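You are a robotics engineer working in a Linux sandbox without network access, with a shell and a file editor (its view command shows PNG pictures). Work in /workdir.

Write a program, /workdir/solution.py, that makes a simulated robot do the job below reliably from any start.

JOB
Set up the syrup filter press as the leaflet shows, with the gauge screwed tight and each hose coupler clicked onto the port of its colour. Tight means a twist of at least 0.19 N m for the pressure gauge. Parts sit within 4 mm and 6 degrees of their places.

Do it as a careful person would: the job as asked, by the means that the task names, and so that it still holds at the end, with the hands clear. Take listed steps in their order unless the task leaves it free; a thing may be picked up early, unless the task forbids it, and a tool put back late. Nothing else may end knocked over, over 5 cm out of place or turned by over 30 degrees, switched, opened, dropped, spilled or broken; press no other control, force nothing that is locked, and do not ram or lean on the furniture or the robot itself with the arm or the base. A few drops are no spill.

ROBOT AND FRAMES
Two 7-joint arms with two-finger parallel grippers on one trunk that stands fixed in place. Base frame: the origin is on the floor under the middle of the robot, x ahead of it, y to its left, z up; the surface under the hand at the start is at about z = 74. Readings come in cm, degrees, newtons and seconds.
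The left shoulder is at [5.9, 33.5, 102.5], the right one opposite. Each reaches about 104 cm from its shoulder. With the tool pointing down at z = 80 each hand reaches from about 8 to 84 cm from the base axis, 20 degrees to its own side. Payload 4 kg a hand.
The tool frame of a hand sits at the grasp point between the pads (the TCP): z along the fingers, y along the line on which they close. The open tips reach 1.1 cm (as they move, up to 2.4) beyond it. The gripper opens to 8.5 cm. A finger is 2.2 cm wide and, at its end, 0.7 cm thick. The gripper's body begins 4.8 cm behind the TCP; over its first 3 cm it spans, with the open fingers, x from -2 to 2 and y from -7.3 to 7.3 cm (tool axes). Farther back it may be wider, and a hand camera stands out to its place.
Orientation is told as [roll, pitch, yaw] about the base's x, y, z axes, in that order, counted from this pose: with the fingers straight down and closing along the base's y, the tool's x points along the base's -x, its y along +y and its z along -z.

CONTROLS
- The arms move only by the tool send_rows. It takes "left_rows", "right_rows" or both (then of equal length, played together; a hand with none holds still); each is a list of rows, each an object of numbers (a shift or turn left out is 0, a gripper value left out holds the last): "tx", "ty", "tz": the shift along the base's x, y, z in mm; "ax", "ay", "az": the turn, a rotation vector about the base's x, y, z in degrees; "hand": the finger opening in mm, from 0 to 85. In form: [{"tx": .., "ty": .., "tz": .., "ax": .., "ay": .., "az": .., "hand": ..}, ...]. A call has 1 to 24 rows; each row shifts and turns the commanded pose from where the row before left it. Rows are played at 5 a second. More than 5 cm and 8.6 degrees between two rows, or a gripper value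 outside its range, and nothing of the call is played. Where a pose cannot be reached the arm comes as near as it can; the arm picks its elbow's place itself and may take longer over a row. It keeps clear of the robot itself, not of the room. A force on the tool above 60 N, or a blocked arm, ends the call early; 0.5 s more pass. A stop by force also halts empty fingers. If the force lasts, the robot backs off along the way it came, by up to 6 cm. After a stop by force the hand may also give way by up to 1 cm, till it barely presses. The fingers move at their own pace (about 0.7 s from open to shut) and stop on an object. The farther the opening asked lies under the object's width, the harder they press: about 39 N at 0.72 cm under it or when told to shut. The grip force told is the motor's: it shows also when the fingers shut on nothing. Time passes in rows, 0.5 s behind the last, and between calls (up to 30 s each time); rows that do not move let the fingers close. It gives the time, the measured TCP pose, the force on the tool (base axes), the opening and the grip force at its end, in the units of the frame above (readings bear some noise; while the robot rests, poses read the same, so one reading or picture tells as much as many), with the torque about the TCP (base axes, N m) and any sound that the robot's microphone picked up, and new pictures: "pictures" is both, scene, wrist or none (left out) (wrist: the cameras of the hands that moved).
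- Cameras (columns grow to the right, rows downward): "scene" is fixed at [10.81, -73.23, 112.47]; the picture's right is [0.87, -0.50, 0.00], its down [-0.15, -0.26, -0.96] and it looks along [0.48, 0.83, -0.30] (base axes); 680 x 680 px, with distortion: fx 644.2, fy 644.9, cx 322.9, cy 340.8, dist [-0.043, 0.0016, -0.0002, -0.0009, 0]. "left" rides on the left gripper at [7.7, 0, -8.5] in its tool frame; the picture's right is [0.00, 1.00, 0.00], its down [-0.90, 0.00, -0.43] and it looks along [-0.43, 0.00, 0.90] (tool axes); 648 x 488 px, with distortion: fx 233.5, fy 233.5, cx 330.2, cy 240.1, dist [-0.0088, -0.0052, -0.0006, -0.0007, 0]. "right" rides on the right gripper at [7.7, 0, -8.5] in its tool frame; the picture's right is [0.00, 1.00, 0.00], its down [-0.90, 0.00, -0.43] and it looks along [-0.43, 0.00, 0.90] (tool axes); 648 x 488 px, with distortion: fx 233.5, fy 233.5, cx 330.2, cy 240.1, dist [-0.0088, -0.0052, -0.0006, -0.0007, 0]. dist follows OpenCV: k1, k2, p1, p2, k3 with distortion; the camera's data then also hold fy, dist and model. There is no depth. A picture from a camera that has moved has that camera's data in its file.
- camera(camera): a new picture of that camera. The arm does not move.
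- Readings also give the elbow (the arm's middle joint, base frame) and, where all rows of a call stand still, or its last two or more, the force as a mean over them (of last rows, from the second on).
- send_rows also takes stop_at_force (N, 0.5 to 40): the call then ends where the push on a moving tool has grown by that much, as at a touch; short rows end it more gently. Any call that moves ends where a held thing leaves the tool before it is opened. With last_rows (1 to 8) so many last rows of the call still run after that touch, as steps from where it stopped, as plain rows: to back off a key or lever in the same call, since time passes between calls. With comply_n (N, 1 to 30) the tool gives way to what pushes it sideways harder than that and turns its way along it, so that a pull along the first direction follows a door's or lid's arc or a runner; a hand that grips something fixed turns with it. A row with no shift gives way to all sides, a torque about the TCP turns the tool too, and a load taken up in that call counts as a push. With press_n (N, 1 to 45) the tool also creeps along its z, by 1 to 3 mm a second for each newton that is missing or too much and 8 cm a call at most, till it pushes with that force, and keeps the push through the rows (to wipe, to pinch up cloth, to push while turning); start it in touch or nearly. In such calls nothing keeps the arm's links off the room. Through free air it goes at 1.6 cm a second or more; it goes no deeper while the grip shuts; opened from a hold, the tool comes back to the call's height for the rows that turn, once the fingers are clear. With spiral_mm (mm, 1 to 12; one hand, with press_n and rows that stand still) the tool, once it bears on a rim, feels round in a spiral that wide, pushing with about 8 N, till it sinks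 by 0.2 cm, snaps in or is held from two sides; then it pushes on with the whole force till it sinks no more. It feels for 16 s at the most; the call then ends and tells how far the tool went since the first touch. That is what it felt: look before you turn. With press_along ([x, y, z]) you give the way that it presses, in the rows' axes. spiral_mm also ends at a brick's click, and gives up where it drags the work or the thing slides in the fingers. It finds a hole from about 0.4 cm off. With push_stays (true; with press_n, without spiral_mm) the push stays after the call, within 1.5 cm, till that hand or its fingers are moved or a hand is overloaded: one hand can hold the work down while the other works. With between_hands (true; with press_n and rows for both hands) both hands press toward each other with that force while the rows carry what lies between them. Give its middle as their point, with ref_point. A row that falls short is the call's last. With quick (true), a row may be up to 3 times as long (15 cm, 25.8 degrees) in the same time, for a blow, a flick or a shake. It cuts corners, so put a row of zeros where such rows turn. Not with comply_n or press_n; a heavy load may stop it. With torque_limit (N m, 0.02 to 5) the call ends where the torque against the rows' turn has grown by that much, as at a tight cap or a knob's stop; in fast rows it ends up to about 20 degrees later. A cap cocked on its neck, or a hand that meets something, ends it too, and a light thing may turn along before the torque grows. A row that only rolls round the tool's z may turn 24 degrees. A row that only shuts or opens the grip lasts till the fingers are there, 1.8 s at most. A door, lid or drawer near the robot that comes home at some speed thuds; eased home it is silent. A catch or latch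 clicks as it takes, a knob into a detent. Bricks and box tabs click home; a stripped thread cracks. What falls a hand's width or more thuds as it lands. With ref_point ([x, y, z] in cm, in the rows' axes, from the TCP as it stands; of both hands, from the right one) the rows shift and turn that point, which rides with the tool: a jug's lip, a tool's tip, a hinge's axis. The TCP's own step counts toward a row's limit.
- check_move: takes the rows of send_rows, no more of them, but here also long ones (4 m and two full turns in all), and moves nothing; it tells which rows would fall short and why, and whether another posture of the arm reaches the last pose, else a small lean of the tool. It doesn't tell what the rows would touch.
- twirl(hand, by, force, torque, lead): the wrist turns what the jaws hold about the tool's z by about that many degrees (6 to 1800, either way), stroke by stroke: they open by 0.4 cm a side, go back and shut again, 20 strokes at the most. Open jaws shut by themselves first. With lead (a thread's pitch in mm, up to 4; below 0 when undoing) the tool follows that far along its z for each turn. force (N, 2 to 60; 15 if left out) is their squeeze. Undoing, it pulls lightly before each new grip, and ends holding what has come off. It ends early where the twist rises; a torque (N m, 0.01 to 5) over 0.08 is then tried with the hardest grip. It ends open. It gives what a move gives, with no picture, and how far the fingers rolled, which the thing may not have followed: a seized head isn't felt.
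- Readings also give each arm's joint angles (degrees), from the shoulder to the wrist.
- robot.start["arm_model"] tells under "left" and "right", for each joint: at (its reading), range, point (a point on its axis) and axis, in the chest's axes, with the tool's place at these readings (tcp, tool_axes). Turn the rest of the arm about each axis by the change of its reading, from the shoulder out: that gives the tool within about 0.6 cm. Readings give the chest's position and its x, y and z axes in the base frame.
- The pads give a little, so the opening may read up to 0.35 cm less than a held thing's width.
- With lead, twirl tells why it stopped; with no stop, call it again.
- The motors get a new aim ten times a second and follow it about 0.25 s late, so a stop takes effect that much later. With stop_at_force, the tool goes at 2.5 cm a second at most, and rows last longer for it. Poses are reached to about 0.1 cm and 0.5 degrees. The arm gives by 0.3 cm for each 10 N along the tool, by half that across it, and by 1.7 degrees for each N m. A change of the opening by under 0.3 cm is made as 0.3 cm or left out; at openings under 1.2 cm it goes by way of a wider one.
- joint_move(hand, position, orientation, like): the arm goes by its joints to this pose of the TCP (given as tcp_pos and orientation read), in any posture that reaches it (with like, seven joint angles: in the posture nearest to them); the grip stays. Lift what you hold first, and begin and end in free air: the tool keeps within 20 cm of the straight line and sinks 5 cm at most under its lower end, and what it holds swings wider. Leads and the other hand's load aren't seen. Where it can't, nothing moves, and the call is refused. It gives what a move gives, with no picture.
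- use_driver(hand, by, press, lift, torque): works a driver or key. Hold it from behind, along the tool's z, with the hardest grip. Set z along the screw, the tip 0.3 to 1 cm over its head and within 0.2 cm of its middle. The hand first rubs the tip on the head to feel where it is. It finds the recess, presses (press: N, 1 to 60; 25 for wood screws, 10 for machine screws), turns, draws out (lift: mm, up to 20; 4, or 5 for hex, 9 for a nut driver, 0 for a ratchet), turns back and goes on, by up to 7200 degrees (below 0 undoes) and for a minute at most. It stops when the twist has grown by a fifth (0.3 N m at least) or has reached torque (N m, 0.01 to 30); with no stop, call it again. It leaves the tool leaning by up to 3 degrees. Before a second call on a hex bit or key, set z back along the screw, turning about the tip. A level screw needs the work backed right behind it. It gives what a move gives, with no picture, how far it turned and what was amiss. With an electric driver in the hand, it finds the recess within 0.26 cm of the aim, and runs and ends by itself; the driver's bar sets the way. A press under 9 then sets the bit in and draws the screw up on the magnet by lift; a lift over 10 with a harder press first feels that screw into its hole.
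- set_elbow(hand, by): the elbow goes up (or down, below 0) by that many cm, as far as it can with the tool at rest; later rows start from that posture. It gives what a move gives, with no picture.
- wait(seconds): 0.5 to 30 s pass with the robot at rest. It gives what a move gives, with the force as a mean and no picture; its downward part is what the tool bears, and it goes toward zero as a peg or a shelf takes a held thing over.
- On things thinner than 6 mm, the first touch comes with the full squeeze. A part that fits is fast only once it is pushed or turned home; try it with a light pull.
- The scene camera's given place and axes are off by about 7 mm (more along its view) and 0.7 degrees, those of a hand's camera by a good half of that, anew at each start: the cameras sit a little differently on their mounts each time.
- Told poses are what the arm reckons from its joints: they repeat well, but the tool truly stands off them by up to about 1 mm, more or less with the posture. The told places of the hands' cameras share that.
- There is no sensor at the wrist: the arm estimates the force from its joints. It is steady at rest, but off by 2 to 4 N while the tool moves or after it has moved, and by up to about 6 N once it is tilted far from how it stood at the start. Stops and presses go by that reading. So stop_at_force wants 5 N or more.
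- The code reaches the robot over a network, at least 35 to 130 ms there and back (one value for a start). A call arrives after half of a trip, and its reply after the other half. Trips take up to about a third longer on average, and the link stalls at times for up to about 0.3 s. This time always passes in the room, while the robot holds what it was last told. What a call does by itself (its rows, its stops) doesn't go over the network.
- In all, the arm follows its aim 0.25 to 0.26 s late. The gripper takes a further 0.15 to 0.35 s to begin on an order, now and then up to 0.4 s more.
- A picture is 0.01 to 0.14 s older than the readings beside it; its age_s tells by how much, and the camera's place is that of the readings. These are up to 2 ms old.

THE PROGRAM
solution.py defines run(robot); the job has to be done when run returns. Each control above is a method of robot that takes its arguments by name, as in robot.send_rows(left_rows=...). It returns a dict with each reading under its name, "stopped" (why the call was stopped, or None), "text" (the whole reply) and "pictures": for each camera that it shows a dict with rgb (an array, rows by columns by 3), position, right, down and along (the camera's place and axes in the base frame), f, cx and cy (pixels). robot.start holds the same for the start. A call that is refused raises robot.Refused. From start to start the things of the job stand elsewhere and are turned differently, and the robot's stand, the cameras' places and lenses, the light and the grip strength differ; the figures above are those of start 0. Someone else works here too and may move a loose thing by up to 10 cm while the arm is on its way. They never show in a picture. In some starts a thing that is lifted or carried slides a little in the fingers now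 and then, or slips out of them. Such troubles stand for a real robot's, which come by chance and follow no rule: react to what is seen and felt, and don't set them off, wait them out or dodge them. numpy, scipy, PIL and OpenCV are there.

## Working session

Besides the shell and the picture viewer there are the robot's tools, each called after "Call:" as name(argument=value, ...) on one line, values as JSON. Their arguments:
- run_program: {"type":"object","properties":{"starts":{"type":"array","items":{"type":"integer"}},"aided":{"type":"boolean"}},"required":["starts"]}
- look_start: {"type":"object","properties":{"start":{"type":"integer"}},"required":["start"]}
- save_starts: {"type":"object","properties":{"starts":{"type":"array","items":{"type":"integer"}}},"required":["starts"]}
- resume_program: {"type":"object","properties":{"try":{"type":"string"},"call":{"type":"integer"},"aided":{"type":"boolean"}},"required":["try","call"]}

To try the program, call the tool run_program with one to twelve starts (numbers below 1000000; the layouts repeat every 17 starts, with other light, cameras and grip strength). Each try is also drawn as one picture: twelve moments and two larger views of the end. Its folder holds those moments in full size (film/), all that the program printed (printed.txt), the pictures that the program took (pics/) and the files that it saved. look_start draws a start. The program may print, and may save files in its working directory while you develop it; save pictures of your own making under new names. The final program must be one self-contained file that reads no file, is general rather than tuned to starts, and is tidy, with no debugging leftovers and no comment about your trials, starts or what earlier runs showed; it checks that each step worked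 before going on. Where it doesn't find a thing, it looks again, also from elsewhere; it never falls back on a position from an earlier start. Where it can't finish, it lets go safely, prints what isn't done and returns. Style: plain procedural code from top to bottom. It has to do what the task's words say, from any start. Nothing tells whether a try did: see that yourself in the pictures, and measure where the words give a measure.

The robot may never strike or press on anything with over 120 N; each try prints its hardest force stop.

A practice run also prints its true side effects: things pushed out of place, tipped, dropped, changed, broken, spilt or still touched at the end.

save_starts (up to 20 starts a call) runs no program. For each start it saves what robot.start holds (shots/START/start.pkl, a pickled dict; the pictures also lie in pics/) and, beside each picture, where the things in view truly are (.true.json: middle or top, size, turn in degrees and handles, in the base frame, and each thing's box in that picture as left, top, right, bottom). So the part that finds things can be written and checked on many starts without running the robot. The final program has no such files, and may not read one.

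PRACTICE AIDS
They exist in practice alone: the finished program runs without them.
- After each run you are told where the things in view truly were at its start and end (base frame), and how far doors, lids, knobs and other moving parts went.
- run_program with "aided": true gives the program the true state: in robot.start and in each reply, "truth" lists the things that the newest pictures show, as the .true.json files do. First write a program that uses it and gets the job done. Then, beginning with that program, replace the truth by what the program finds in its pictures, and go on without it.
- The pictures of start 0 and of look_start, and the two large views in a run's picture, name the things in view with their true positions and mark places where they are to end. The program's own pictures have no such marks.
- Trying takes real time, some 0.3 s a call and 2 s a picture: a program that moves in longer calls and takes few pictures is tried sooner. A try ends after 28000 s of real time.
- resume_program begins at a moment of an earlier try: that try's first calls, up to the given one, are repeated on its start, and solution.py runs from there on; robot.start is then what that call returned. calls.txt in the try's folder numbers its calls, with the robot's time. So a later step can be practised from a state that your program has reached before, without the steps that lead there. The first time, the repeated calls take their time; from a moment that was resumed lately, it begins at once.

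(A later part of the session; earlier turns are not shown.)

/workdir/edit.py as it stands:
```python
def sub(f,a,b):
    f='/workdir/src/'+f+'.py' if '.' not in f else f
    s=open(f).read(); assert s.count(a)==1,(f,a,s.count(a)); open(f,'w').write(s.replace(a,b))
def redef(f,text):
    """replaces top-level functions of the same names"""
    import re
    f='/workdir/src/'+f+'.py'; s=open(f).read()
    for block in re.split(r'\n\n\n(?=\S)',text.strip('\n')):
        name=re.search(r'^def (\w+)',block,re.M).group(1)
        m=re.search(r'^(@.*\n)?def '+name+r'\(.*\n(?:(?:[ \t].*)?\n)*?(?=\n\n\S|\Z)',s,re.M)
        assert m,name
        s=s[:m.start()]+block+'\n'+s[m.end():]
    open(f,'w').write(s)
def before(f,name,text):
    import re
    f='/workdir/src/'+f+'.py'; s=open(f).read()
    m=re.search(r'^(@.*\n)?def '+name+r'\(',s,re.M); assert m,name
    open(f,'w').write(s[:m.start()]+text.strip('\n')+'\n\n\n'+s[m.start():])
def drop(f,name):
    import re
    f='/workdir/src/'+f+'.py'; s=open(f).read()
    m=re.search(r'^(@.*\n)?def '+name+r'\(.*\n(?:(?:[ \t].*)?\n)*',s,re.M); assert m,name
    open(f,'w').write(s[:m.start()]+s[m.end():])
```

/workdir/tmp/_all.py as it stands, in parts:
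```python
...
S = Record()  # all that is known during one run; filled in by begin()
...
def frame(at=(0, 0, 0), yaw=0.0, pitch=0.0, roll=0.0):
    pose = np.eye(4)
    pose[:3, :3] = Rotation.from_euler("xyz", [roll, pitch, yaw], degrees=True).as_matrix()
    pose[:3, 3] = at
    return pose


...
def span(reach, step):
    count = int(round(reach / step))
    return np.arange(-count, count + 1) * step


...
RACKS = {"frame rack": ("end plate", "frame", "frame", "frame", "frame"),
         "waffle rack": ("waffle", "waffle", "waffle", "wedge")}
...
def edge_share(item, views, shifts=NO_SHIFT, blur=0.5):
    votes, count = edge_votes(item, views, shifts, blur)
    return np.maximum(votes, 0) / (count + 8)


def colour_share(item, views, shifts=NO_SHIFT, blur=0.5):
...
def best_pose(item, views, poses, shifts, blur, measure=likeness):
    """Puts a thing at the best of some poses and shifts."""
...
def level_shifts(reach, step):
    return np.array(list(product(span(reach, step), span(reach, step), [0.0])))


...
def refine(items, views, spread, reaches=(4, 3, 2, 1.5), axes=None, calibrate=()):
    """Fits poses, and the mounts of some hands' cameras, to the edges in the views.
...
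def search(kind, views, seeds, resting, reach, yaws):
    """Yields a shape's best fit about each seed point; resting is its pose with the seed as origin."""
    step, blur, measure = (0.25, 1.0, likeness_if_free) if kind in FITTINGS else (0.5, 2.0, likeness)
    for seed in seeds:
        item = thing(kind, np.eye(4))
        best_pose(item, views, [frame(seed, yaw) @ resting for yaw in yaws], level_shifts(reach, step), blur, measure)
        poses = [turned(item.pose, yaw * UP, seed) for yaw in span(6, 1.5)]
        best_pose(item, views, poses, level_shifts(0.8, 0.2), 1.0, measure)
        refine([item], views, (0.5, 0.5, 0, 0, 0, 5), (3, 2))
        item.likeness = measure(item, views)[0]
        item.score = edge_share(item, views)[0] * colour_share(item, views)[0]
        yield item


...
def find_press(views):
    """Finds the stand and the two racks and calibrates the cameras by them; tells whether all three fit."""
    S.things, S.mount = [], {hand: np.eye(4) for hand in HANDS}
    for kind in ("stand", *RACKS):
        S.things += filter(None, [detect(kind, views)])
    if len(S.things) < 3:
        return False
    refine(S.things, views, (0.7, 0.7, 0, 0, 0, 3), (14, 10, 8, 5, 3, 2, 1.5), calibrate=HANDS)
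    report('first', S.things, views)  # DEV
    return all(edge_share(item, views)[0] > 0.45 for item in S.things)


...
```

View /workdir/tmp/s.png

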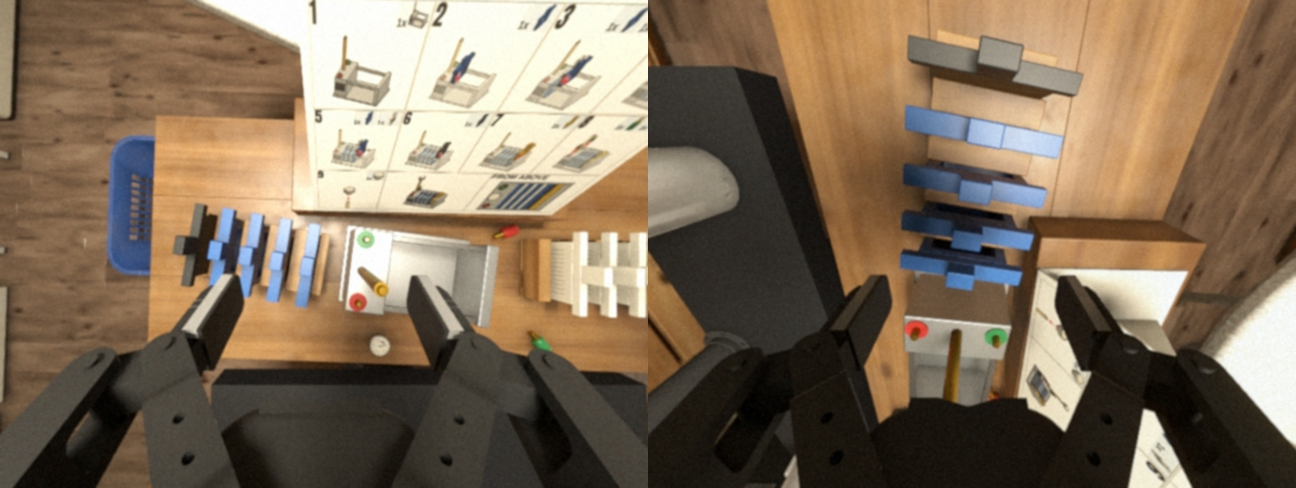

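```bash
cd /workdir && ./seg 026_start69 138 175 190; ./pr 026_start69 'PLAN|placed|track|guess|located|MOVED|AGAIN|heard|held' 170 | tail -62
```

```text
 #138 289.6 r [48.91, 0.07, 95.02] [-0.3, -0.1, 100.6] F [-1.4, -1.9, 1.0] w 3.99
 #139 camera right
stand stand [ 48.13 4.13 87.5 0. -0. -79.57] edge 0.69 col 1.0 err [ 0.03 -0.07 -0. ] true yaw -80.0 tilt 0
placed waffle [ 3.37 0.03 10.13 0.15 -0.43 0.05] edge 0.59 col 0.85 err [-0.03 -0.09 0.03] true yaw -80.0 tilt 0
PLAN frame l3.0/0:0.5
 #141 293.3 r [40.46, -19.95, 102.5] [-0.2, -0.2, 80.4] F [0.9, -1.2, 1.1] w 3.99
 #142 296.2 r [32.02, -39.93, 110.0] [0.0, 0.0, 60.0] F [-0.3, -0.6, 0.2] w 3.99
 #144 300.4 l [53.03, 43.05, 94.72] [0.3, 0.1, 83.6] F [-0.1, 0.2, -1.0] w 3.99
 #145 302.0 l [57.23, 42.05, 91.71] [-0.1, 0.2, 64.6] F [0.6, 0.0, 0.0] w 3.99
 #146 303.1 l [57.23, 42.05, 91.73] [-0.1, 0.2, 64.6] F [0.7, 0.0, 0.0] w 4.32
 #147 camera left
track frame [ 57.48 42.4 80.6 0. -0. -115.06] edge 0.56 col 0.76 err [-0.02 0.1 -0. ] true yaw -115.0 tilt 0
 #148 306.0 l {'saf': 10} [57.34, 42.09, 86.76] [0.0, -0.1, 65.0] F [-0.5, -0.9, 0.3] w 4.32
 #149 307.6 l [57.34, 42.08, 86.76] [0.0, -0.1, 65.0] F [-0.8, -0.8, 0.4] w 3.0
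 #150 309.9 l [57.37, 42.05, 94.32] [0.0, -0.1, 65.0] F [0.5, -0.7, -1.0] w 3.0
 #152 313.7 l [58.45, 30.04, 105.9] [0.0, -0.3, 74.4] F [-0.3, 0.0, -0.6] w 0.0 heard: thud stopped in row 13: the held thing left the tool
 #154 315.8 l [58.55, 31.22, 104.01] [0.2, 0.2, 90.0] F [0.9, -0.8, -0.6] w 0.0 heard: thud, thud
 #155 317.9 l [58.55, 31.21, 104.02] [0.2, 0.2, 90.0] F [0.8, -0.7, -0.6] w 8.48
 #156 camera left
 #158 320.3 l [53.73, 19.83, 103.53] [-0.2, -15.2, 60.1] F [1.3, -1.0, 0.4] w 8.48
 #159 camera left
 #161 323.2 l [54.41, 32.83, 103.39] [-4.5, 1.0, 121.4] F [0.4, -1.0, 0.1] w 8.48
 #162 326.2 l [55.31, 48.73, 103.3] [12.4, -2.8, -163.8] F [-0.7, 0.1, -0.4] w 8.48
 #163 328.0 set_e l {'by': 30} [55.3, 48.7, 103.32] [12.3, -2.8, -163.9] F [0.0, -0.1, 0.6] w 8.48 left hand out of reach, approached as far as the arm can: row 1
 #164 329.2 l [55.44, 51.59, 103.26] [13.1, -7.6, -151.1] F [0.1, 0.9, 0.3] w 8.48
 #165 camera left
guess frame [ 57.61 32.18 102.52 -12.92 -3.7 -101.54] edge 0.14 col 0.04 err [10.31 23.38 20.72] true yaw -80.0 tilt 0
 #167 336.9 l [39.19, 28.99, 103.9] [2.4, -1.2, -150.3] F [0.9, -0.5, 0.8] w 8.48
 #168 338.2 l [35.45, 23.73, 104.12] [-0.2, 0.2, -150.1] F [-0.4, 0.4, -1.2] w 8.48
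 #169 camera left
guess frame [ 48.83 6.02 80.42 6.27 -83.26 97.88] edge 0.49 col 1.0 err [ 0.93 0.42 -1.38] true yaw -80.0 tilt 0
 mounts [ 0.36 0.25 -0.5 0.11 0.13 -0.14] [-0.18 -0.26 -0.01 -0.22 -0.41 -0.32]
 #171 347.6 l [47.51, 0.7, 97.46] [-13.0, 7.2, -150.6] F [0.2, -1.2, 1.4] w 8.48
 #172 camera left
 #174 349.1 l [47.6, 0.69, 97.46] [-12.9, 7.2, -150.6] F [0.7, -1.1, -0.3] w 8.48
 #175 camera left
located frame [ 68.77 -11.02 90.41 81.58 18.1 -15.38] edge 0.22 col 0.71 err [ 20.27 -13.42 8.61] true yaw -80.0 tilt 0
held waffle [ 48.12   3.31  97.64  -0.25   0.01 -79.75] edge 0.7 col 0.62 err [ 0.02 -0.09  0.14] true yaw -80.0 tilt 0
placed waffle [ 0.24  0.03 10.13  0.17 -0.6  -0.48] edge 0.61 col 0.83 err [ 0.05 -0.03  0.03] true yaw -80.0 tilt 0
PLAN frame l3.0/0:0.5
track frame [  55.31   37.89   80.6     0.     -0.   -115.24] edge 0.63 col 0.82 err [-0.09  0.09 -0.  ] true yaw -115.0 tilt 0
held moved [-0.02  0.01 -0.08] [ 0.02 -0.25 -0.08]
held frame [ 48.63   1.74  97.     0.44   0.06 -79.66] edge 0.62 col 1.0 err [-0.07  0.14  0.1 ] true yaw -80.0 tilt 0
placed frame [ 1.73  0.07 10.11 -0.07 -0.86 -0.13] edge 0.52 col 1.0 err [-0.04  0.13  0.01] true yaw -80.0 tilt 0
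PLAN waffle r3.0/0:0.6
track waffle [ 54.85 -28.25  81.3   -0.    -0.   -86.14] edge 0.76 col 0.83 err [-0.05  0.05  0.  ] true yaw -86.0 tilt 0
held moved [0.17 0.07 1.73] [-0.22  0.22 -0.01]
held waffle [ 48.71  -0.05  95.77  -0.43   0.04 -79.44] edge 0.74 col 0.71 err [ 0.01 -0.15  0.27] true yaw -80.0 tilt 0
held moved [ 0.02 -0.01 -0.01] [ 0.03 -0.08  0.03]
held waffle [ 48.95   0.15  97.53   0.1   -0.2  -79.47] edge 0.76 col 0.71 err [ 0.05 -0.15  0.23] true yaw -80.0 tilt 0
placed waffle [ 3.37  0.03 10.13  0.15 -0.43  0.05] edge 0.59 col 0.85 err [-0.03 -0.09  0.03] true yaw -80.0 tilt 0
PLAN frame l3.0/0:0.5
track frame [  57.48   42.4    80.6     0.     -0.   -115.06] edge 0.56 col 0.76 err [-0.02  0.1  -0.  ] true yaw -115.0 tilt 0
   #152 313.7 send_ l  [58.45, 30.04, 105.9] [0.0, -0.3, 74.4] F [-0.3, 0.0, -0.6] T [0.1, -0.07, -0.06] w 0.0 heard: thud stopped in row 13: the held thing left the tool
   #154 315.8 send_ l  [58.55, 31.22, 104.01] [0.2, 0.2, 90.0] F [0.9, -0.8, -0.6] T [0.29, 0.06, 0.0] w 0.0 heard: thud, thud
guess frame [  57.61   32.18  102.52  -12.92   -3.7  -101.54] edge 0.14 col 0.04 err [10.31 23.38 20.72] true yaw -80.0 tilt 0
guess frame [ 48.83   6.02  80.42   6.27 -83.26  97.88] edge 0.49 col 1.0 err [ 0.93  0.42 -1.38] true yaw -80.0 tilt 0
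located frame [ 68.77 -11.02  90.41  81.58  18.1  -15.38] edge 0.22 col 0.71 err [ 20.27 -13.42   8.61] true yaw -80.0 tilt 0
guess frame [ 48.45   4.44  81.29   3.7  -74.02 -65.85] edge 0.4 col 1.0 err [ 0.55 -1.16 -0.51] true yaw -80.0 tilt 0
located frame [ 68.53 -11.44  83.81  85.59  38.97   5.11] edge 0.61 col 0.71 err [ 20.03 -13.84   2.01] true yaw -80.0 tilt 0
guess frame [ 68.53 -11.44  83.81  85.59  38.97   5.11] edge 0.37 col 0.71 err [ 20.03 -13.84   2.01] true yaw -80.0 tilt 0
located frame [ 71.44  -8.2   80.79  -2.56   2.95 -87.8 ] edge 0.51 col 0.14 err [ 22.94 -10.6   -1.01] true yaw -80.0 tilt 0
guess frame [ 48.62   5.76  80.83   1.31 -77.98 100.6 ] edge 0.43 col 0.51 err [ 0.72  0.16 -0.97] true yaw -80.0 tilt 0
located frame [ 48.14   5.41  80.2  -17.72 -73.48 109.15] edge 0.16 col 0.71 err [ 0.24 -0.19 -1.6 ] true yaw -80.0 tilt 0
guess frame [  49.6    60.62   80.56   16.23   77.26 -102.08] edge 0.15 col 0.51 err [ 2.3  51.82 -1.24] true yaw -80.0 tilt 0
guess frame [ 71.74 -12.25  82.   -16.93  -1.79 -94.08] edge 0.5 col 0.92 err [ 23.24 -14.65   0.2 ] true yaw -80.0 tilt 0
located frame [  66.48   -4.59   83.45 -107.33    1.05   23.87] edge 0.55 col 0.71 err [17.98 -6.99  1.65] true yaw -80.0 tilt 0
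guess frame [  66.48   -4.59   83.45 -107.33    1.05   23.87] edge 0.39 col 0.71 err [17.98 -6.99  1.65] true yaw -80.0 tilt 0
located frame [ 67.43  -4.67  83.78 -96.91  19.96   6.65] edge 0.49 col 0.71 err [18.93 -7.07  1.98] true yaw -80.0 tilt 0
AGAIN frame
guess frame [  67.67   -4.87   83.51 -102.87   26.47    2.65] edge 0.42 col 0.71 err [19.17 -7.27  1.71] true yaw -80.0 tilt 0
located frame [ 68.32  -4.22  83.82 -90.8   36.77  -5.76] edge 0.22 col 0.71 err [19.82 -6.62  2.02] true yaw -80.0 tilt 0
guess frame [  69.34   -4.39   85.05 -115.61   38.36 -149.52] edge 0.42 col 0.71 err [20.84 -6.79  3.25] true yaw -80.0 tilt 0
located frame [  69.39   -4.35   85.24 -114.25   36.38 -143.3 ] edge 0.43 col 0.71 err [20.89 -6.75  3.44] true yaw -80.0 tilt 0
guess frame [ 48.94   6.91  80.42  15.68 -82.08  88.43] edge 0.56 col 1.0 err [ 1.04  1.31 -1.38] true yaw -80.0 tilt 0
located frame [ 48.89   7.47  80.48  14.57 -85.08  85.17] edge 0.43 col 0.71 err [ 1.59 -1.33 -1.32] true yaw -80.0 tilt 0
guess frame [  68.75   -5.44   85.1  -107.93   54.6  -159.59] edge 0.47 col 0.71 err [20.25 -7.84  3.3 ] true yaw -80.0 tilt 0
located frame [  68.25   -5.03   84.85 -117.91   14.86 -139.88] edge 0.29 col 0.14 err [19.75 -7.43  3.05] true yaw -80.0 tilt 0
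guess frame [ 67.86  -4.81  83.55 -97.57  26.56   3.89] edge 0.29 col 0.71 err [19.36 -7.21  1.75] true yaw -80.0 tilt 0
located frame [  67.68   -4.93   83.11 -102.16   17.54    4.43] edge 0.43 col 0.71 err [19.18 -7.33  1.31] true yaw -80.0 tilt 0
AGAIN frame
guess frame [ 67.7   -4.41  85.15 -25.61  44.75 176.38] edge 0.44 col 0.71 err [19.2  -6.81  3.35] true yaw -80.0 tilt 0
located frame [ 68.33  -4.39  85.66  -9.76  43.33 171.91] edge 0.5 col 0.71 err [19.83 -6.79  3.86] true yaw -80.0 tilt 0
AGAIN frame
guess frame [ 46.18   5.76  81.17  -0.7   89.17 -61.71] edge 0.4 col 0.71 err [-1.72  0.16 -0.63] true yaw -80.0 tilt 0
located frame [ 46.75   6.61  80.91 -10.25  78.9  -68.1 ] edge 0.28 col 0.29 err [-1.15  1.01 -0.89] true yaw -80.0 tilt 0
guess frame [  67.9    -5.63   86.43   -1.92   35.92 -178.87] edge 0.73 col 0.71 err [19.4  -8.03  4.63] true yaw -80.0 tilt 0
located frame [ 68.05  -4.22  85.45 -19.82  40.86 174.49] edge 0.37 col 0.71 err [19.55 -6.62  3.65] true yaw -80.0 tilt 0
guess frame [ 71.94 -10.28  84.74 -15.66 -23.11 -81.52] edge 0.47 col 0.65 err [ 23.44 -12.68   2.94] true yaw -80.0 tilt 0
located frame [ 48.     7.05  81.28  27.37 -71.77 -62.16] edge 0.44 col 0.71 err [ 0.1   1.45 -0.52] true yaw -80.0 tilt 0
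guess frame [ 71.66  -8.5   84.37  13.29 -17.1  -74.33] edge 0.46 col 0.51 err [ 23.16 -10.9    2.57] true yaw -80.0 tilt 0
located frame [ 75.86  -7.33  84.49 -12.1  -17.51 -82.6 ] edge 0.0 col 0.1 err [27.36 -9.73  2.69] true yaw -80.0 tilt 0
guess frame [ 66.85  -5.14  86.21  -4.52  56.07 177.89] edge 0.35 col 0.24 err [18.35 -7.54  4.41] true yaw -80.0 tilt 0
located frame [ 68.55  -4.81  85.28  -1.5   67.61 157.07] edge 0.49 col 0.71 err [20.05 -7.21  3.48] true yaw -80.0 tilt 0
guess frame [ 67.39  -5.51  83.72 -19.58  39.98 170.79] edge 0.0 col 0.71 err [18.89 -7.91  1.92] true yaw -80.0 tilt 0
guess frame [ 68.97  -1.71  85.45  -6.76  57.78 166.15] edge 0.0 col 0.71 err [20.47 -4.11  3.65] true yaw -80.0 tilt 0
guess frame [65.65 62.8  82.07 -6.04 38.17 92.46] edge 0.06 col 1.0 err [18.35 54.    0.27] true yaw -80.0 tilt 0
guess frame [  54.43   68.06   80.13  -90.04   93.69 -167.67] edge 0.34 col 0.76 err [ 7.13 59.26 -1.67] true yaw -80.0 tilt 0
located frame [ 64.96  77.21  52.6  -33.59 134.1  120.31] edge 0.37 col 0.94 err [ 17.66  68.41 -29.2 ] true yaw -80.0 tilt 0
```

```bash
cd /workdir && cat src/c_arm.py
```

```text
# ---------------------------------------------------------------- reach and clearance

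UPPER_ARM, FOREARM, WRIST_TO_TCP = 42.1, 31.5, 31.0


def tool_pose(hand, reply=None):
    reply = reply or S.reply
    roll, pitch, yaw = reply[hand + "_orientation"]
    return frame(reply[hand + "_tcp_pos"], yaw, pitch, roll) @ FINGERS_DOWN


def posture(hand, tools):
    """Joint angles, elbow and wrist for tool poses, with the elbow up."""
    along = tools[..., :3, 2]
    wrist = tools[..., :3, 3] - WRIST_TO_TCP * along
    line = wrist - S.shoulder[hand]
    stretch = norm(line, axis=-1)
    out = unit(line * [1, 1, 0])
    inner = (UPPER_ARM ** 2 + stretch ** 2 - FOREARM ** 2) / (2 * UPPER_ARM * stretch)
    slope = np.arccos(line[..., 2] / stretch) - np.arccos(np.clip(inner, -1, 1))
    upper = np.sin(slope)[..., None] * out + np.cos(slope)[..., None] * UP
    elbow = S.shoulder[hand] + UPPER_ARM * upper
    fore, hinge = unit(wrist - elbow), np.cross(UP, out)
    knuckle = unit(np.cross(fore, along))

    def angle(first, second, axis):
        return np.arctan2((np.cross(first, second) * axis).sum(-1), (first * second).sum(-1))

    joints = [-SIDE[hand] * np.arctan2(out[..., 1], out[..., 0]), slope, 0 * slope,
              angle(upper, fore, hinge), SIDE[hand] * angle(hinge, knuckle, fore),
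              angle(fore, along, knuckle), SIDE[hand] * angle(knuckle, -tools[..., :3, 1], along)]
    return Record(joints=np.degrees(np.stack(joints, -1)), elbow=elbow, wrist=wrist, stretch=stretch)


def strain(hand, tools):
    """0 where the arm is at ease in a pose, 1 at the most that it is asked to do."""
    arm = posture(hand, tools)
    q = np.moveaxis(arm.joints, -1, 0)
    limits = [(arm.stretch, 66, 72.2), (arm.stretch, 36, 28), (abs(q[0]), 75, 110),
              (abs(q[4]), 90, 135), (q[5], 35, 16), (q[5], 100, 111), (abs(q[6]), 125, 155),
              (norm((arm.wrist - S.shoulder[hand])[..., :2], axis=-1), 24, 17), (arm.wrist[..., 0], 20, 10)]
    return np.maximum(np.max([(value - easy) / (most - easy) for value, easy, most in limits], 0), 0)


def skin(shape, step):
    """Points all over the surface of some solids."""
    points = []
    for solid in shape:
        lines = [np.linspace(-1, 1, int(np.ceil(2 * half / step)) + 1) for half in solid[3:6]]
        grid = np.array(list(product(*lines)))
        grid = grid[abs(grid).max(1) == 1]
        if solid[6]:
            grid[:, :2] = unit(grid[:, :2]) * abs(grid[:, :2]).max(1, keepdims=True)
        points.append(solid[:3] + grid * solid[3:6])
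    return np.vstack(points)


@lru_cache(None)
def hand_points(opening):
    """Points of the hand in the tool frame, and the room that each one needs."""
    groups = [(skin(finger_solids(opening), 1.1), 0.1), (skin(link_solids(opening), 1.9), 0.25),
              (skin(palm_solids(), 2.0), 0.7),
              (np.outer([-23, -25, -27], UP), 5.2), (np.outer([-29, -31], UP), 7.0)]
    return (np.vstack([points for points, _ in groups]),
            np.concatenate([np.full(len(points), room) for points, room in groups]))


def surroundings(*left_out, added=()):
    table = Record(pose=frame((60, 0, S.table)), solids=np.array([box(70, 150, (-20, 0))]))
    return gather([*others(*left_out), *added, table])


def room_for(world, poses, points, room=0.0):
    """The least spare room of some points that ride along, at each pose."""
    placed = points @ poses[:, :3, :3].transpose(0, 2, 1) + poses[:, None, :3, 3]
    gaps = distance(world, placed.reshape(-1, 3), np.max(room) + 3.0)
    return (gaps.reshape(len(poses), -1) - room).min(1)


def clearance(hand, tools, opening, world):
    """The spare room of the hand and forearm at each tool pose."""
    tools = np.asarray(tools)
    points, room = hand_points(round(opening, 1))
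    spare = [room_for(world, tools, points[part], room[part]) for part in (room < 1, room >= 1)]
    arm = posture(hand, tools)
    forearm = np.linspace(arm.wrist, arm.elbow, 8)
    spare.append(distance(world, forearm.reshape(-1, 3), 11.0).reshape(8, -1).min(0) - 8)
    return np.min(spare, 0)


def gap_to_other_arm(hand, tools):
    arm, other = posture(hand, tools), tool_pose(OTHER[hand])
    joints = [other[:3, 3], backed(other, WRIST_TO_TCP)[:3, 3], np.array(S.reply[OTHER[hand] + "_elbow"]),
              S.shoulder[OTHER[hand]]]
    theirs = np.vstack([np.linspace(a, b, 8) for a, b in zip(joints, joints[1:])])
    mine = np.concatenate([np.linspace(tools[:, :3, 3], arm.wrist, 6), np.linspace(arm.wrist, arm.elbow, 5)])
    return norm(mine[:, :, None] - theirs, axis=-1).min((0, 2))


# ---------------------------------------------------------------- ways through free air

SWERVES = -13, -10, -6, 0, 6, 10, 13, 22  # how far a way may bend back toward the robot


def to_numbers(pose):
    """A pose as its place, the tilt of its z from the vertical, and a turn about that z."""
    tilt = unit(np.cross(UP, pose[:3, 2])) * lean(pose)
    level = turned(pose, -tilt, pose[:3, 3])
    return np.r_[pose[:3, 3], tilt[:2], heading(level[:3, 0])]


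def to_poses(numbers):
    tilt = Rotation.from_rotvec(np.c_[numbers[:, 3:5], np.zeros(len(numbers))], degrees=True)
    poses = np.tile(np.eye(4), (len(numbers), 1, 1))
    poses[:, :3, :3] = (tilt * Rotation.from_rotvec(np.outer(numbers[:, 5], UP), degrees=True)).as_matrix()
    poses[:, :3, 3] = numbers[:, :3]
    return poses


def row_counts(corners):
    legs = np.diff(corners, axis=-2)
    return np.maximum(norm(legs[..., :3], axis=-1) / 2.2, norm(legs[..., 3:], axis=-1) / 7)


def detours(start, goal, rider):
    """The corners of ways that go up, back, forth or upright between two tool poses.

    The rider is a frame fixed to the tool whose tilt and turn change evenly on the way.
    """
    first, last = to_numbers(start @ rider), to_numbers(goal @ rider)
    turn, top, ways = wrap(last[5] - first[5]), max(first[2], last[2]), {}
    heights = [0, top, top + 3] + [S.table + h for h in (22, 28, 34, 40) if S.table + h > top + 4]
    for whole, height, back_one, back_two, upright, midway in product(
            (turn, turn - np.copysign(360, turn)), heights, SWERVES, SWERVES, (0, 1), (0, 0.5)):
        corners = first + np.outer((0, 0, midway, 1, 1), np.r_[last[:5] - first[:5], whole])
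        corners[1:4, 2] = np.maximum(corners[1:4, 2], height)
        corners[1:4, 0] -= (0 if midway else back_one, back_one, back_two)
        corners[1:4, 3:5] *= 1 - upright
        ways[corners.round().tobytes()] = corners
    return np.array(list(ways.values()))


def paths(start, goal, riders, measure):
    """Yields rows of tool poses from start to goal: plain detours by some measure, then ones with scattered corners."""
    for scatter, rider in product((0, 2), riders):
        ways = detours(start, goal, rider)
        nudges = S.random.normal(size=(len(ways), 2, 6)) * S.random.uniform(0, scatter, (len(ways), 1, 1))
        ways[:, 1:4] += nudges[:, [0, 0, 1]] * (3, 6, 2, 15, 15, 18)
        for corners in ways[np.argsort(measure(ways))]:
            legs = [np.linspace(a, b, int(np.ceil(count)) + 1)[1:]
                    for a, b, count in zip(corners, corners[1:], row_counts(corners))]
            yield to_poses(np.vstack([corners[:1], *legs])) @ inv(rider)


def off_table(places):
    """How far places lie outside of all the things that were seen to rest on the table."""
    return -np.array([cv2.pointPolygonTest(S.ground, place[:2], True) for place in places])


def length_of(ways):
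    return row_counts(ways).sum(1) + 0.05 * abs(np.diff(ways[..., 0])).sum(1)


def hazard_of(ways):
    """Sums up, over each way, how far a load would fall and how likely it would bounce off the table."""
    places = np.linspace(ways[:, :-1, :3], ways[:, 1:, :3], 5)[1::2]
    height, outside = np.maximum(places[..., 2] - S.table, 3), off_table(places.reshape(-1, 3)).reshape(places.shape[:3])
    return ((height / 100 + np.exp(2 * np.minimum(outside - 3, 0) / height)) * row_counts(ways)).sum((0, 2))


def is_smooth(hand, tools):
    """Whether no joint jumps on a path, and the wrist stays bent enough not to flip over."""
    joints = posture(hand, tools).joints
    bend = joints[:, 5]
    return abs(np.diff(joints, axis=0)).max(initial=0) <= 30 and bend.min() >= min(28, bend[0], bend[-1]) - 3


def routes(hand, start, goal, opening, load=None):
    """Yields tool paths within reach that keep the hand and its load clear of all things.

    The shortest come first, but with a load those that keep it low and well over the table.
    """
    world, riders, ends = surroundings(load), [FINGERS_DOWN], np.array([start, goal])
    cargo = np.zeros((1, 3))
    if load is not None:
        held = inv(start) @ load.pose
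        cargo = apply(held, skin(load.solids, 1.2))
        if lean(load.pose) < 25 and lean(goal @ held) < 25:
            riders.insert(0, shifted(held, -held[:3, 3]))
    tests = [lambda tools: room_for(world, tools, cargo, 1.3), lambda tools: clearance(hand, tools, opening, world),
             lambda tools: gap_to_other_arm(hand, tools) - 17]
    room_at_ends, most = [test(ends) - 0.15 for test in tests], max(1.1, strain(hand, ends).max() + 0.05)

    def is_clear(tools):
        away = norm(tools[:, None, :3, 3] - ends[:, :3, 3], axis=2)
        return all((test(tools) >= np.minimum((room + 0.15 * away).min(1), 1.5)).all()
                   for test, room in zip(tests, room_at_ends))

    for tools in paths(start, goal, riders, length_of if load is None else hazard_of):
        if strain(hand, tools).max() <= most and is_smooth(hand, tools) and is_clear(tools[::4]) and is_clear(tools):
            yield tools


# ---------------------------------------------------------------- moving

CLICKED, SLIPPED, BUMPED = "snap", "left the tool", "bumped"
HIGH = 39.0  # a height over the table that is clear of all things


def call(name, **arguments):
    """Gives the robot an order, and notes what was heard or felt meanwhile; a refusal counts as a stop."""
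    try:
        S.reply = getattr(S.robot, name)(**arguments)
    except S.robot.Refused as refusal:
        print('NOTE refused', refusal)  # DEV
        S.reply = {**S.reply, "heard": None, "stopped": str(refusal)}
    told = f"{S.reply.get('heard')} {S.reply['stopped']}"
    S.events.update(event for event in (CLICKED, SLIPPED) if event in told)
    return S.reply


def opening_of(hand):
    return S.reply[hand + "_grip_width"]


def force_on(hand):
    return np.array(S.reply[hand + "_ft_force"])


def rows_through(start, poses, step=4.5, turn_step=8.0):
    rows = []
    for pose in poses:
        shift, turn = difference(start, pose)
        count = int(np.ceil(max(norm(shift) / step, norm(turn) / turn_step, 1)))
        values = np.r_[shift * 10, turn] / count
        rows += [dict(zip(("tx", "ty", "tz", "ax", "ay", "az"), values.tolist())) for _ in range(count)]
        start = pose
    return rows


def move(hand, poses, step=4.5, **options):
    """Takes the tool through some poses; tells whether it got to the last one."""
    rows = rows_through(S.aim[hand], poses, step) + [{}]
    for part in np.array_split(rows, int(np.ceil(len(rows) / 24))):
        if call("send_rows", **{hand + "_rows": list(part)}, **options)["stopped"]:
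            break
    shift, turn = difference(poses[-1], tool_pose(hand))
    if S.reply["stopped"] or norm(shift) > 0.6 or norm(turn) > 3:
        S.aim[hand] = tool_pose(hand)
        return norm(shift) < 0.15 and norm(turn) < 1
    S.aim[hand] = poses[-1]
    return True


def take_up_drift(hand):
    """Draws the pose that is held to be commanded toward the measured one; for use in free air."""
    shift, turn = difference(S.aim[hand], tool_pose(hand))
    S.aim[hand] = shifted(turned(S.aim[hand], 0.5 * turn, S.aim[hand][:3, 3]), 0.7 * shift)


def set_fingers(hand, opening):
    call("send_rows", **{hand + "_rows": [{"hand": 10.0 * opening}, {}, {}]})


def falls_short(hand, tools):
    waypoints = tools[np.unique(np.linspace(0, len(tools) - 1, 24).round().astype(int))]
    answer = S.robot.check_move(**{hand + "_rows": rows_through(S.aim[hand], waypoints, 400, 180)})
    return "would fall short" in answer["text"]


def rise_high(hand):
    move(hand, [shifted(S.aim[hand], (-2, 0, max(0, S.table + HIGH - S.aim[hand][2, 3])))])


def swing_to(hand, goal):
    """Goes by the joints into the elbow-up posture; for use high over the table."""
    angles = Rotation.from_matrix((goal @ FINGERS_DOWN)[:3, :3]).as_euler("xyz", degrees=True)
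    call("joint_move", hand=hand, position=goal[:3, 3].tolist(), orientation=angles.tolist(),
         like=posture(hand, goal).joints.tolist())
    S.aim[hand] = tool_pose(hand)


def is_twisted(hand, by):
    joints = S.reply[hand + "_joint angles"]
    return abs(joints[2]) > by or joints[5] < 0


def untwist(hand):
    """Takes an arm that has strayed far from the elbow-up posture back into it."""
    if is_twisted(hand, 40):
        rise_high(hand)
        swing_to(hand, S.aim[hand])


def follow(hand, tools):
    """Goes along a path in legs, since the elbow sinks as the arm's joints roll and has to be raised again."""
    roll = np.cumsum(abs(np.diff(posture(hand, tools).joints, axis=0)) @ (0.3, 0, 0, 0, 1, 0, 0.4))
    for leg in np.split(tools, np.flatnonzero(np.diff(roll // 40)) + 1):
        if not move(hand, leg):
            return False
        if posture(hand, leg[-1]).elbow[2] - S.reply[hand + "_elbow"][2] > 0.8:
            call("set_elbow", hand=hand, by=30)
    return True


def travel(hand, goal, opening=None, load=None):
    """Goes to a tool pose through free air, and backs off from a touch; tells whether it got there."""
    if load is None:
        untwist(hand)
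    start, narrow = tool_pose(hand), min(opening_of(hand), opening or 8.5)
    held = None if load is None else inv(start) @ load.pose
    for tools in islice(routes(hand, start, goal, narrow, load), 4):
        if falls_short(hand, tools):
            continue
        if narrow < opening_of(hand) - 0.1:
            set_fingers(hand, narrow)
        arrived = follow(hand, tools)
        if arrived and opening and opening > narrow + 0.1:
            set_fingers(hand, opening)
        if S.reply["stopped"] and SLIPPED not in S.reply["stopped"]:
            S.events.add(BUMPED)
            here = norm((tools - S.aim[hand]) * (10, 10, 10, 1), axis=(1, 2)).argmin()
            move(hand, tools[here::-1][:4], 1.0)
        take_up_drift(hand)
        if load is not None:
            load.pose = tool_pose(hand) @ held
        return arrived
    return False


def reach_for(hand, goal, opening):
    """Travels with the empty hand, and once more if the arm has got twisted on its way."""
    return travel(hand, goal, opening) and (not is_twisted(hand, 85) or travel(hand, goal, opening))


def look(hand):
    return make_view(hand, {**S.reply, "pictures": S.robot.camera(camera=hand)["pictures"]})
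```

```bash
cd /workdir && sed -n 1,180p src/a_base.py; sed -n '/^def thing/,$p' src/a_base.py
```

```text
"""Sets up the syrup filter press: plates, wedge, hose couplers, pressure gauge.

Things are found by fitting their outlines to the pictures of the hand cameras.
Grips and ways are chosen by testing reach and clearance against those shapes.
Lengths are in cm, angles in degrees; a pose is a 4 x 4 matrix in the base frame.
"""
from functools import lru_cache
from heapq import heapify, heappop, heappush
from itertools import islice, product
from types import SimpleNamespace as Record

import cv2
import numpy as np
from numpy.linalg import inv, norm
from scipy import ndimage
from scipy.spatial import ConvexHull
from scipy.spatial.transform import Rotation

S = Record()  # all that is known during one run; filled in by begin()

HANDS = ("left", "right")
SIDE = {"left": 1, "right": -1}
OTHER = {"left": "right", "right": "left"}
UP = np.array([0.0, 0.0, 1.0])
FINGERS_DOWN = np.diag([-1.0, 1.0, -1.0, 1.0])
TABLE_HEIGHT = 74.0


# ---------------------------------------------------------------- poses

def frame(at=(0, 0, 0), yaw=0.0, pitch=0.0, roll=0.0):
    pose = np.eye(4)
    pose[:3, :3] = Rotation.from_euler("xyz", [roll, pitch, yaw], degrees=True).as_matrix()
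    pose[:3, 3] = at
    return pose


def apply(pose, points):
    return np.asarray(points, float) @ pose[:3, :3].T + pose[:3, 3]


def shifted(pose, by):
    pose = pose.copy()
    pose[..., :3, 3] += by
    return pose


def turned(pose, vector, pivot):
    turn = np.eye(4)
    turn[:3, :3] = Rotation.from_rotvec(vector, degrees=True).as_matrix()
    turn[:3, 3] = pivot - turn[:3, :3] @ pivot
    return turn @ pose


def backed(tool, by):
    return shifted(tool, -by * tool[..., :3, 2])


def difference(start, end):
    """The shift and the rotation vector that lead from one pose to another."""
    turn = Rotation.from_matrix(end[:3, :3] @ start[:3, :3].T).as_rotvec(degrees=True)
    return end[:3, 3] - start[:3, 3], turn


def heading(vector):
    return np.degrees(np.arctan2(vector[1], vector[0]))


def lean(pose):
    return np.degrees(np.arccos(np.clip(pose[2, 2], -1, 1)))


def wrap(angle):
    return (angle + 180) % 360 - 180


def unit(vectors):
    return vectors / (norm(vectors, axis=-1, keepdims=True) + 1e-9)


def span(reach, step):
    count = int(round(reach / step))
    return np.arange(-count, count + 1) * step


# ---------------------------------------------------------------- shapes
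# The stand's x runs from its head block to its tail wall; a plate's x goes through
# its thickness. Each origin lies in the middle of the underside, with z up.

STACK = ("frame", "waffle", "frame", "waffle", "frame", "waffle", "frame", "end plate", "wedge")
THICK = {"frame": 2.0, "waffle": 1.2, "end plate": 1.6, "wedge": 2.4}
TALL = {"frame": 11.6, "waffle": 13.0, "end plate": 13.0, "wedge": 14.4}
COLOUR = {"frame": "blue", "waffle": "white", "end plate": "dark", "wedge": "yellow",
          "red coupler": "red", "green coupler": "green", "gauge": "white"}
COUPLERS = ("red coupler", "green coupler")
FITTINGS = (*COUPLERS, "gauge")
RACKS = {"frame rack": ("end plate", "frame", "frame", "frame", "frame"),
         "waffle rack": ("waffle", "waffle", "waffle", "wedge")}
TAB_WIDTH, EAR_LOW, EAR_TOP, SLOT_FLOOR = 3.0, 8.1, 9.4, 0.8
HEAD_FACE, TAIL_FACE, RAIL_TOP = -5.73, 10.25, 10.1
PLATE_SEAT = RAIL_TOP - EAR_LOW
PORT_X, PORT_Y, PORT_SEAT, PORT_TOP = -10.35, 5.2, 11.4, 12.6
PIPE_SEAT, PIPE_TOP = 26.2, 27.0
COUPLER_RADIUS, COUPLER_LENGTH, BARB_WIDTH = 1.14, 4.6, 1.15
GAUGE_WIDTH, DIAL = 4.15, 3.09
SIDEWAYS = 77.5  # a plate's lean when it stands on an ear and a corner
LEAFLET_ON_PLINTH = frame((0, 0, 8.55), pitch=29.8)
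UNSEEN, SMOOTH, SHARP = range(3)  # which edges of a solid show: none, its silhouette, or all


def box(x, y, z, drawn=SHARP):
    """A solid: middle, half sizes, whether it is round, which of its edges show."""
    limits = np.array([v if np.ndim(v) else (-v, v) for v in (x, y, z)], float)
    return np.r_[limits.mean(1), abs(limits[:, 1] - limits[:, 0]) / 2, 0, drawn]


def drum(x, y, radius, z, drawn=SHARP):
    return np.array([x, y, np.mean(z), radius, radius, (z[1] - z[0]) / 2, 1, drawn])


def ring(x, y, z, radius):
    angles = np.radians(np.arange(0, 360, 45))
    return [(x + radius * np.cos(a), y + radius * np.sin(a), z) for a in angles]


def slots(rack):
    return [np.array([5.0 * i - 2.5 * (len(RACKS[rack]) - 1), 0, SLOT_FLOOR])
            for i in range(len(RACKS[rack]))]


def holder_solids(rack):
    half = 2.5 * len(RACKS[rack]) + 0.4
    cuts = [slot[0] + side * (THICK[kind] / 2 + 0.15)
            for slot, kind in zip(slots(rack), RACKS[rack]) for side in (-1, 1)]
    walls = np.reshape([-half, *cuts, half], (-1, 2))
    return [box(half, 6, (0, SLOT_FLOOR))] + [box(wall, 6, (SLOT_FLOOR, 5)) for wall in walls]


@lru_cache(None)
def solids(kind):
    if kind in THICK:
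        half = THICK[kind] / 2
        rows = [box(half, 7.2, (EAR_LOW, EAR_TOP)), box(half, TAB_WIDTH / 2, (EAR_TOP, TALL[kind]))]
        if kind == "frame":
            rows += [box(half, 5.45, z) for z in ((0.3, 1.3), (6.9, EAR_LOW))]
            rows += [box(half, (4.2 * side, 5.45 * side), (1.3, 6.9)) for side in (-1, 1)]
        elif kind == "wedge":
            rows += [box(half, 5.45, (4.5, EAR_LOW)), box(half, 5.45, (3.0, 4.5), UNSEEN)]
        else:
            rows += [box(half, 5.45, (0.3, EAR_LOW))]
        rows += [box(0.5, 5.0, (0, 3.0 if kind == "wedge" else 0.3), UNSEEN)]
    elif kind in COUPLERS:
        rows = [drum(0, 0, 1.14, (0, 2.38), SMOOTH), drum(0, 0, 0.8, (2.38, 2.78), SMOOTH),
                drum(0, 0, 0.55, (2.78, 4.6))]
    elif kind == "gauge":
        rows = [drum(0, 0, 1.1, (0, 1.35), SMOOTH), drum(0, 0, 2.1, (1.35, 3.03)),
                drum(0, 0, 1.95, (2.9, DIAL))]
    elif kind == "stand":
        rows = [box(12.85, 8, (0, 1.4)), box((-12.22, -5.83), 6.9, (1.4, 11.2)),
                box((10.3, 12.1), 6.9, (1.4, 10.8)), drum(PORT_X, 0, 0.71, (11.2, PIPE_SEAT)),
                drum(PORT_X, 0, 0.45, (PIPE_SEAT, PIPE_TOP))]
        for side in (-1, 1):
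            rows += [box((-5.83, 10.3), (5.66 * side, 6.52 * side), (8.9, RAIL_TOP)),
                     drum(PORT_X, PORT_Y * side, 1.49, (11.2, PORT_SEAT)),
                     drum(PORT_X, PORT_Y * side, 0.52, (PORT_SEAT, PORT_TOP))]
    elif kind in RACKS:
        rows = holder_solids(kind)
        for slot, plate in zip(slots(kind), RACKS[kind]):
            rows += list(solids(plate) + np.r_[slot, np.zeros(5)])
    elif kind == "pad rim":
        rows = [box((1.08, 1.1), 0.26, (-2.73, 0.7))]
    elif kind == "leaflet":
        rows = [box((0, 0.1), 21, (0, 30.0))]
    elif kind == "plinth":
        rows = [box((-0.7, 19.7), 24.9, (0, 8.0)), box((8, 19), 21, (8.0, 20), UNSEEN)]
    else:
        rows = holder_solids(kind.replace("holder", "rack"))
    return np.array(rows)


def thing(kind, pose):
    """slot and source are where it first and last rested, seen whether its pose is confirmed, done whether it is installed."""
    return Record(kind=kind, pose=pose, solids=solids(kind), slot=pose, source=pose,
                  seen=False, done=False, fell=False, threaded=False, misses=0)


def gather(things):
    """All solids of some things, each with its own axes and middle in the base frame."""
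    rows = np.vstack([t.solids for t in things])
    return Record(axes=np.array([t.pose[:3, :3] for t in things for _ in t.solids]),
                  middle=np.vstack([apply(t.pose, t.solids[:, :3]) for t in things]),
                  half=rows[:, 3:6], round=rows[:, 6] > 0)


def distance(world, points, within=8.0):
    """From each point to the nearest solid (below zero inside), told up to a limit."""
    nearest = np.full(len(points), float(within))
    extent = np.einsum("mij,mj->mi", abs(world.axes), world.half) + within
    close = ((world.middle + extent > points.min(0)) & (world.middle - extent < points.max(0))).all(1)
    for axes, middle, half, is_round in zip(world.axes[close], world.middle[close], world.half[close],
                                            world.round[close]):
        offset = points - middle
        near = np.flatnonzero(np.einsum("ij,ij->i", offset, offset) < (norm(half) + within) ** 2)
        if len(near):
            local = axes.T @ offset[near].T
            if is_round:
                out = np.array([np.hypot(local[0], local[1]) - half[0], abs(local[2]) - half[2]])
            else:
                out = abs(local) - half[:, None]
            gap = np.sqrt((np.maximum(out, 0) ** 2).sum(0)) + np.minimum(out.max(0), 0)
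            nearest[near] = np.minimum(nearest[near], gap)
    return nearest


def first_hit(world, eye, points):
    """Where the ray from the eye through each point first meets a solid; 1 is at the point."""
    scale = world.axes / np.maximum(world.half - 0.03, 0.01)[:, None, :]
    start = np.einsum("mi,mij->jm", eye - world.middle, scale)[..., None]
    ray = scale.transpose(2, 0, 1) @ (points - eye).T + 1e-9
    one, two = (-1 - start) / ray, (1 - start) / ray
    enter, leave = np.minimum(one, two), np.maximum(one, two)
    if world.round.any():
        s, r = start[:2, world.round], ray[:2, world.round]
        a, b = (r * r).sum(0), (r * s).sum(0)
        root = np.sqrt(np.maximum(b * b - a * ((s * s).sum(0) - 1), 0))
        enter[:2, world.round], leave[:2, world.round] = (-b - root) / a, (-b + root) / a
    enter, leave = enter.max(0), leave.min(0)
    return np.where((enter < leave) & (leave > 0), enter, np.inf).min(0)


def hidden(world, eye, points):
    return first_hit(world, eye, points) < 1


def others(*left_out):
    return [t for t in S.things if not any(t is one for one in left_out)]
```

```bash
cd /workdir && cp -r src tmp/src_026 && ./py - <<'E'
from edit import *
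sub('b_vision','''        refine([item], views, (0.5, 0.5, 0, 0, 0, 5), (3, 2))
        item.likeness''','''        if kind in RACKS:
            alike = [item.pose @ frame((x, 0, 0), yaw) for x, yaw in product(span(10, 5), (0, 180))]
            best_pose(item, views, alike, level_shifts(0.4, 0.2), 0.5)
        refine([item], views, (0.5, 0.5, 0, 0, 0, 5), (3, 2))
        item.likeness''')
sub('e_steps','''    return all(edge_share(item, views)[0] > 0.45 for item in S.things)''','''    return all(edge_share(item, views)[0] > 0.45 and colour_share(item, views)[0] > 0.5 for item in S.things)''')
E
for r in runs/02[3456]_*; do ./pr $(basename $r) '^first' | awk '{for(i=1;i<=NF;i++) if($i=="edge") printf "%s/%s ", $(i+1), $(i+3)}'; echo $(basename $r); done | sort | head -12; cat t_route.py; for r in runs/026_*; do echo $r; ./pr $(basename $r) 'AGAIN|MOVED|Not done|NOTE|left the tool|thud|cpu' 150 | head -8; done
```

```text
0.67/0.99 0.69/1.0 0.65/1.0 025_start67
0.67/1.0 0.6/1.0 0.6/1.0 026_start68
0.67/1.0 0.6/1.0 0.61/1.0 025_start68
0.68/1.0 0.62/1.0 0.61/1.0 024_start51
0.68/1.0 0.64/1.0 0.61/1.0 024_start56
0.69/1.0 0.63/1.0 0.59/1.0 025_start66
0.69/1.0 0.63/1.0 0.59/1.0 026_start75
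0.69/1.0 0.64/1.0 0.67/1.0 025_start65
0.69/1.0 0.65/1.0 0.64/1.0 025_start69
0.69/1.0 0.65/1.0 0.65/1.0 026_start69
0.69/1.0 0.68/1.0 0.66/1.0 025_start63
0.7/0.96 0.64/1.0 0.64/1.0 026_start82
"""replays the loaded travels of runs with the present route planner"""
from off import *
tot=[]
for d in dirs(sys.argv[1:]):
    E=[(n,name,k,{a:b for a,b in r.items() if a!='pictures'},st) for n,name,k,r,st in entries(d)]
    begin(Fake(E[0][3])); out=[]; ground=None
    for i,(n,name,k,r,st) in enumerate(E):
        if ground is None and len(st['things'])>12:
            restore(st); ground=cv2.convexHull(np.vstack([apply(t.pose, skin(t.solids, 30)) for t in S.things])[:,:2].astype(np.float32)); S.ground=ground
        h='left' if 'left_rows' in k else 'right'
        if name=='check_move' and i>2 and E[i-2][1]=='send_rows' and E[i-2][2].get(h+'_rows',[{}])[0].get('hand')==0 and E[i-1][3][h+'_grip_width']>0.6 and E[i-1][3][h+'_grip_force']>8:
            j=i+1
            while E[j][1]=='check_move': j+=1
            while E[j+1][1]=='send_rows': j+=1
            if E[j][3]['stopped']: continue
            restore(st); S.reply=E[i-1][3]; load=nearest(h); t0=time.process_time()
            tools=next(routes(h,tool_pose(h),tool_pose(h,E[j][3]),opening_of(h),load),None); t=time.process_time()-t0
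            if tools is None: out.append(load.kind[0]+':NONE'); continue
            dx=tools[:,0,3]-S.stand.pose[0,3]
            out.append(f"{load.kind[0]}:z{tools[:,2,3].max():.0f},x{dx.min():.0f}..{dx.max():.0f},n{len(tools)},{t:.1f}s"); tot.append((load.kind in THICK,tools[:,2,3].max(),len(tools),t))
    print(d.split('/')[-1],*out,flush=True)
tot=np.array(tot); print(tot[tot[:,0]>0].mean(0),tot[tot[:,0]==0].mean(0),tot.max(0))
runs/026_start58
AGAIN frame
AGAIN frame
AGAIN frame
AGAIN green coupler
cpu 43 wall 920
runs/026_start68
   #67 147.9 send_ l  [53.07, 30.59, 102.37] [-0.3, -0.1, 118.3] F [0.4, 1.4, 0.0] T [-0.17, -0.09, -0.02] w 0.0 stopped in row 6: the held thing left
AGAIN frame
   #131 276.3 send_ l  [50.61, 35.01, 92.07] [-0.1, 0.2, 118.4] F [1.1, 0.5, -1.0] T [-0.23, 0.11, -0.08] w 0.0 stopped in row 6: the held thing left 
AGAIN frame
   #303 604.0 send_ r  [49.94, -21.53, 94.24] [-18.4, -37.6, 118.1] F [0.1, 0.6, -2.6] T [0.04, -0.09, -0.04] w 0.0 heard: thud stopped in row 10: the
AGAIN green coupler
AGAIN green coupler
cpu 70 wall 970
runs/026_start69
   #152 313.7 send_ l  [58.45, 30.04, 105.9] [0.0, -0.3, 74.4] F [-0.3, 0.0, -0.6] T [0.1, -0.07, -0.06] w 0.0 heard: thud stopped in row 13: the held
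   #154 315.8 send_ l  [58.55, 31.22, 104.01] [0.2, 0.2, 90.0] F [0.9, -0.8, -0.6] T [0.29, 0.06, 0.0] w 0.0 heard: thud, thud
AGAIN frame
AGAIN frame
AGAIN frame
Not done: frame, end plate, wedge, red coupler, green coupler, gauge
cpu 251 wall 1022
runs/026_start75
   #58 133.0 send_ r  [69.36, 7.84, 103.58] [0.3, 50.0, -89.4] F [-1.4, 1.4, -2.3] T [-0.23, -0.13, -0.35] w 0.0 stopped in row 22: the held thing lef
AGAIN waffle
AGAIN frame
AGAIN frame
AGAIN frame
AGAIN green coupler
cpu 56 wall 963
runs/026_start76
NOTE swung? 48.80571041882357 0.4057688561708508 90.12714766168554 0.6285630039152991
   #171 351.4 send_ l  [47.14, 52.48, 93.96] [0.0, 0.1, -91.4] F [1.9, 0.1, -0.6] T [-0.09, 0.21, -0.22] w 0.0 stopped in row 8: the held thing left t
AGAIN end plate
AGAIN gauge
cpu 52 wall 874
runs/026_start77
cpu 30 wall 760
runs/026_start78
AGAIN red coupler
cpu 34 wall 826
runs/026_start79
Not done: frame, end plate, wedge, red coupler, green coupler, gauge
cpu 124 wall 672
runs/026_start80
AGAIN frame
AGAIN frame
NOTE swung? 37.916964749066466 0.46749470048580655 34.547239410370615 0.532656915517572
AGAIN frame
   #308 618.9 send_ r  [80.08, -17.3, 80.97] [-4.6, 23.6, 175.8] F [-3.4, 1.7, -1.8] T [-0.2, -0.35, -0.29] w 3.23 stopped in row 5: the held thing le
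AGAIN red coupler
AGAIN red coupler
AGAIN green coupler
runs/026_start81
cpu 36 wall 829
runs/026_start82
AGAIN red coupler
AGAIN green coupler
cpu 55 wall 886
runs/026_start84
   #52 116.5 send_ l  [48.51, 19.66, 91.86] [-0.1, -0.3, 68.1] F [0.8, 0.6, -2.5] T [-0.04, 0.02, -0.2] w 0.0 stopped in row 6: the held thing left th
AGAIN waffle
AGAIN green coupler
cpu 60 wall 1002
```

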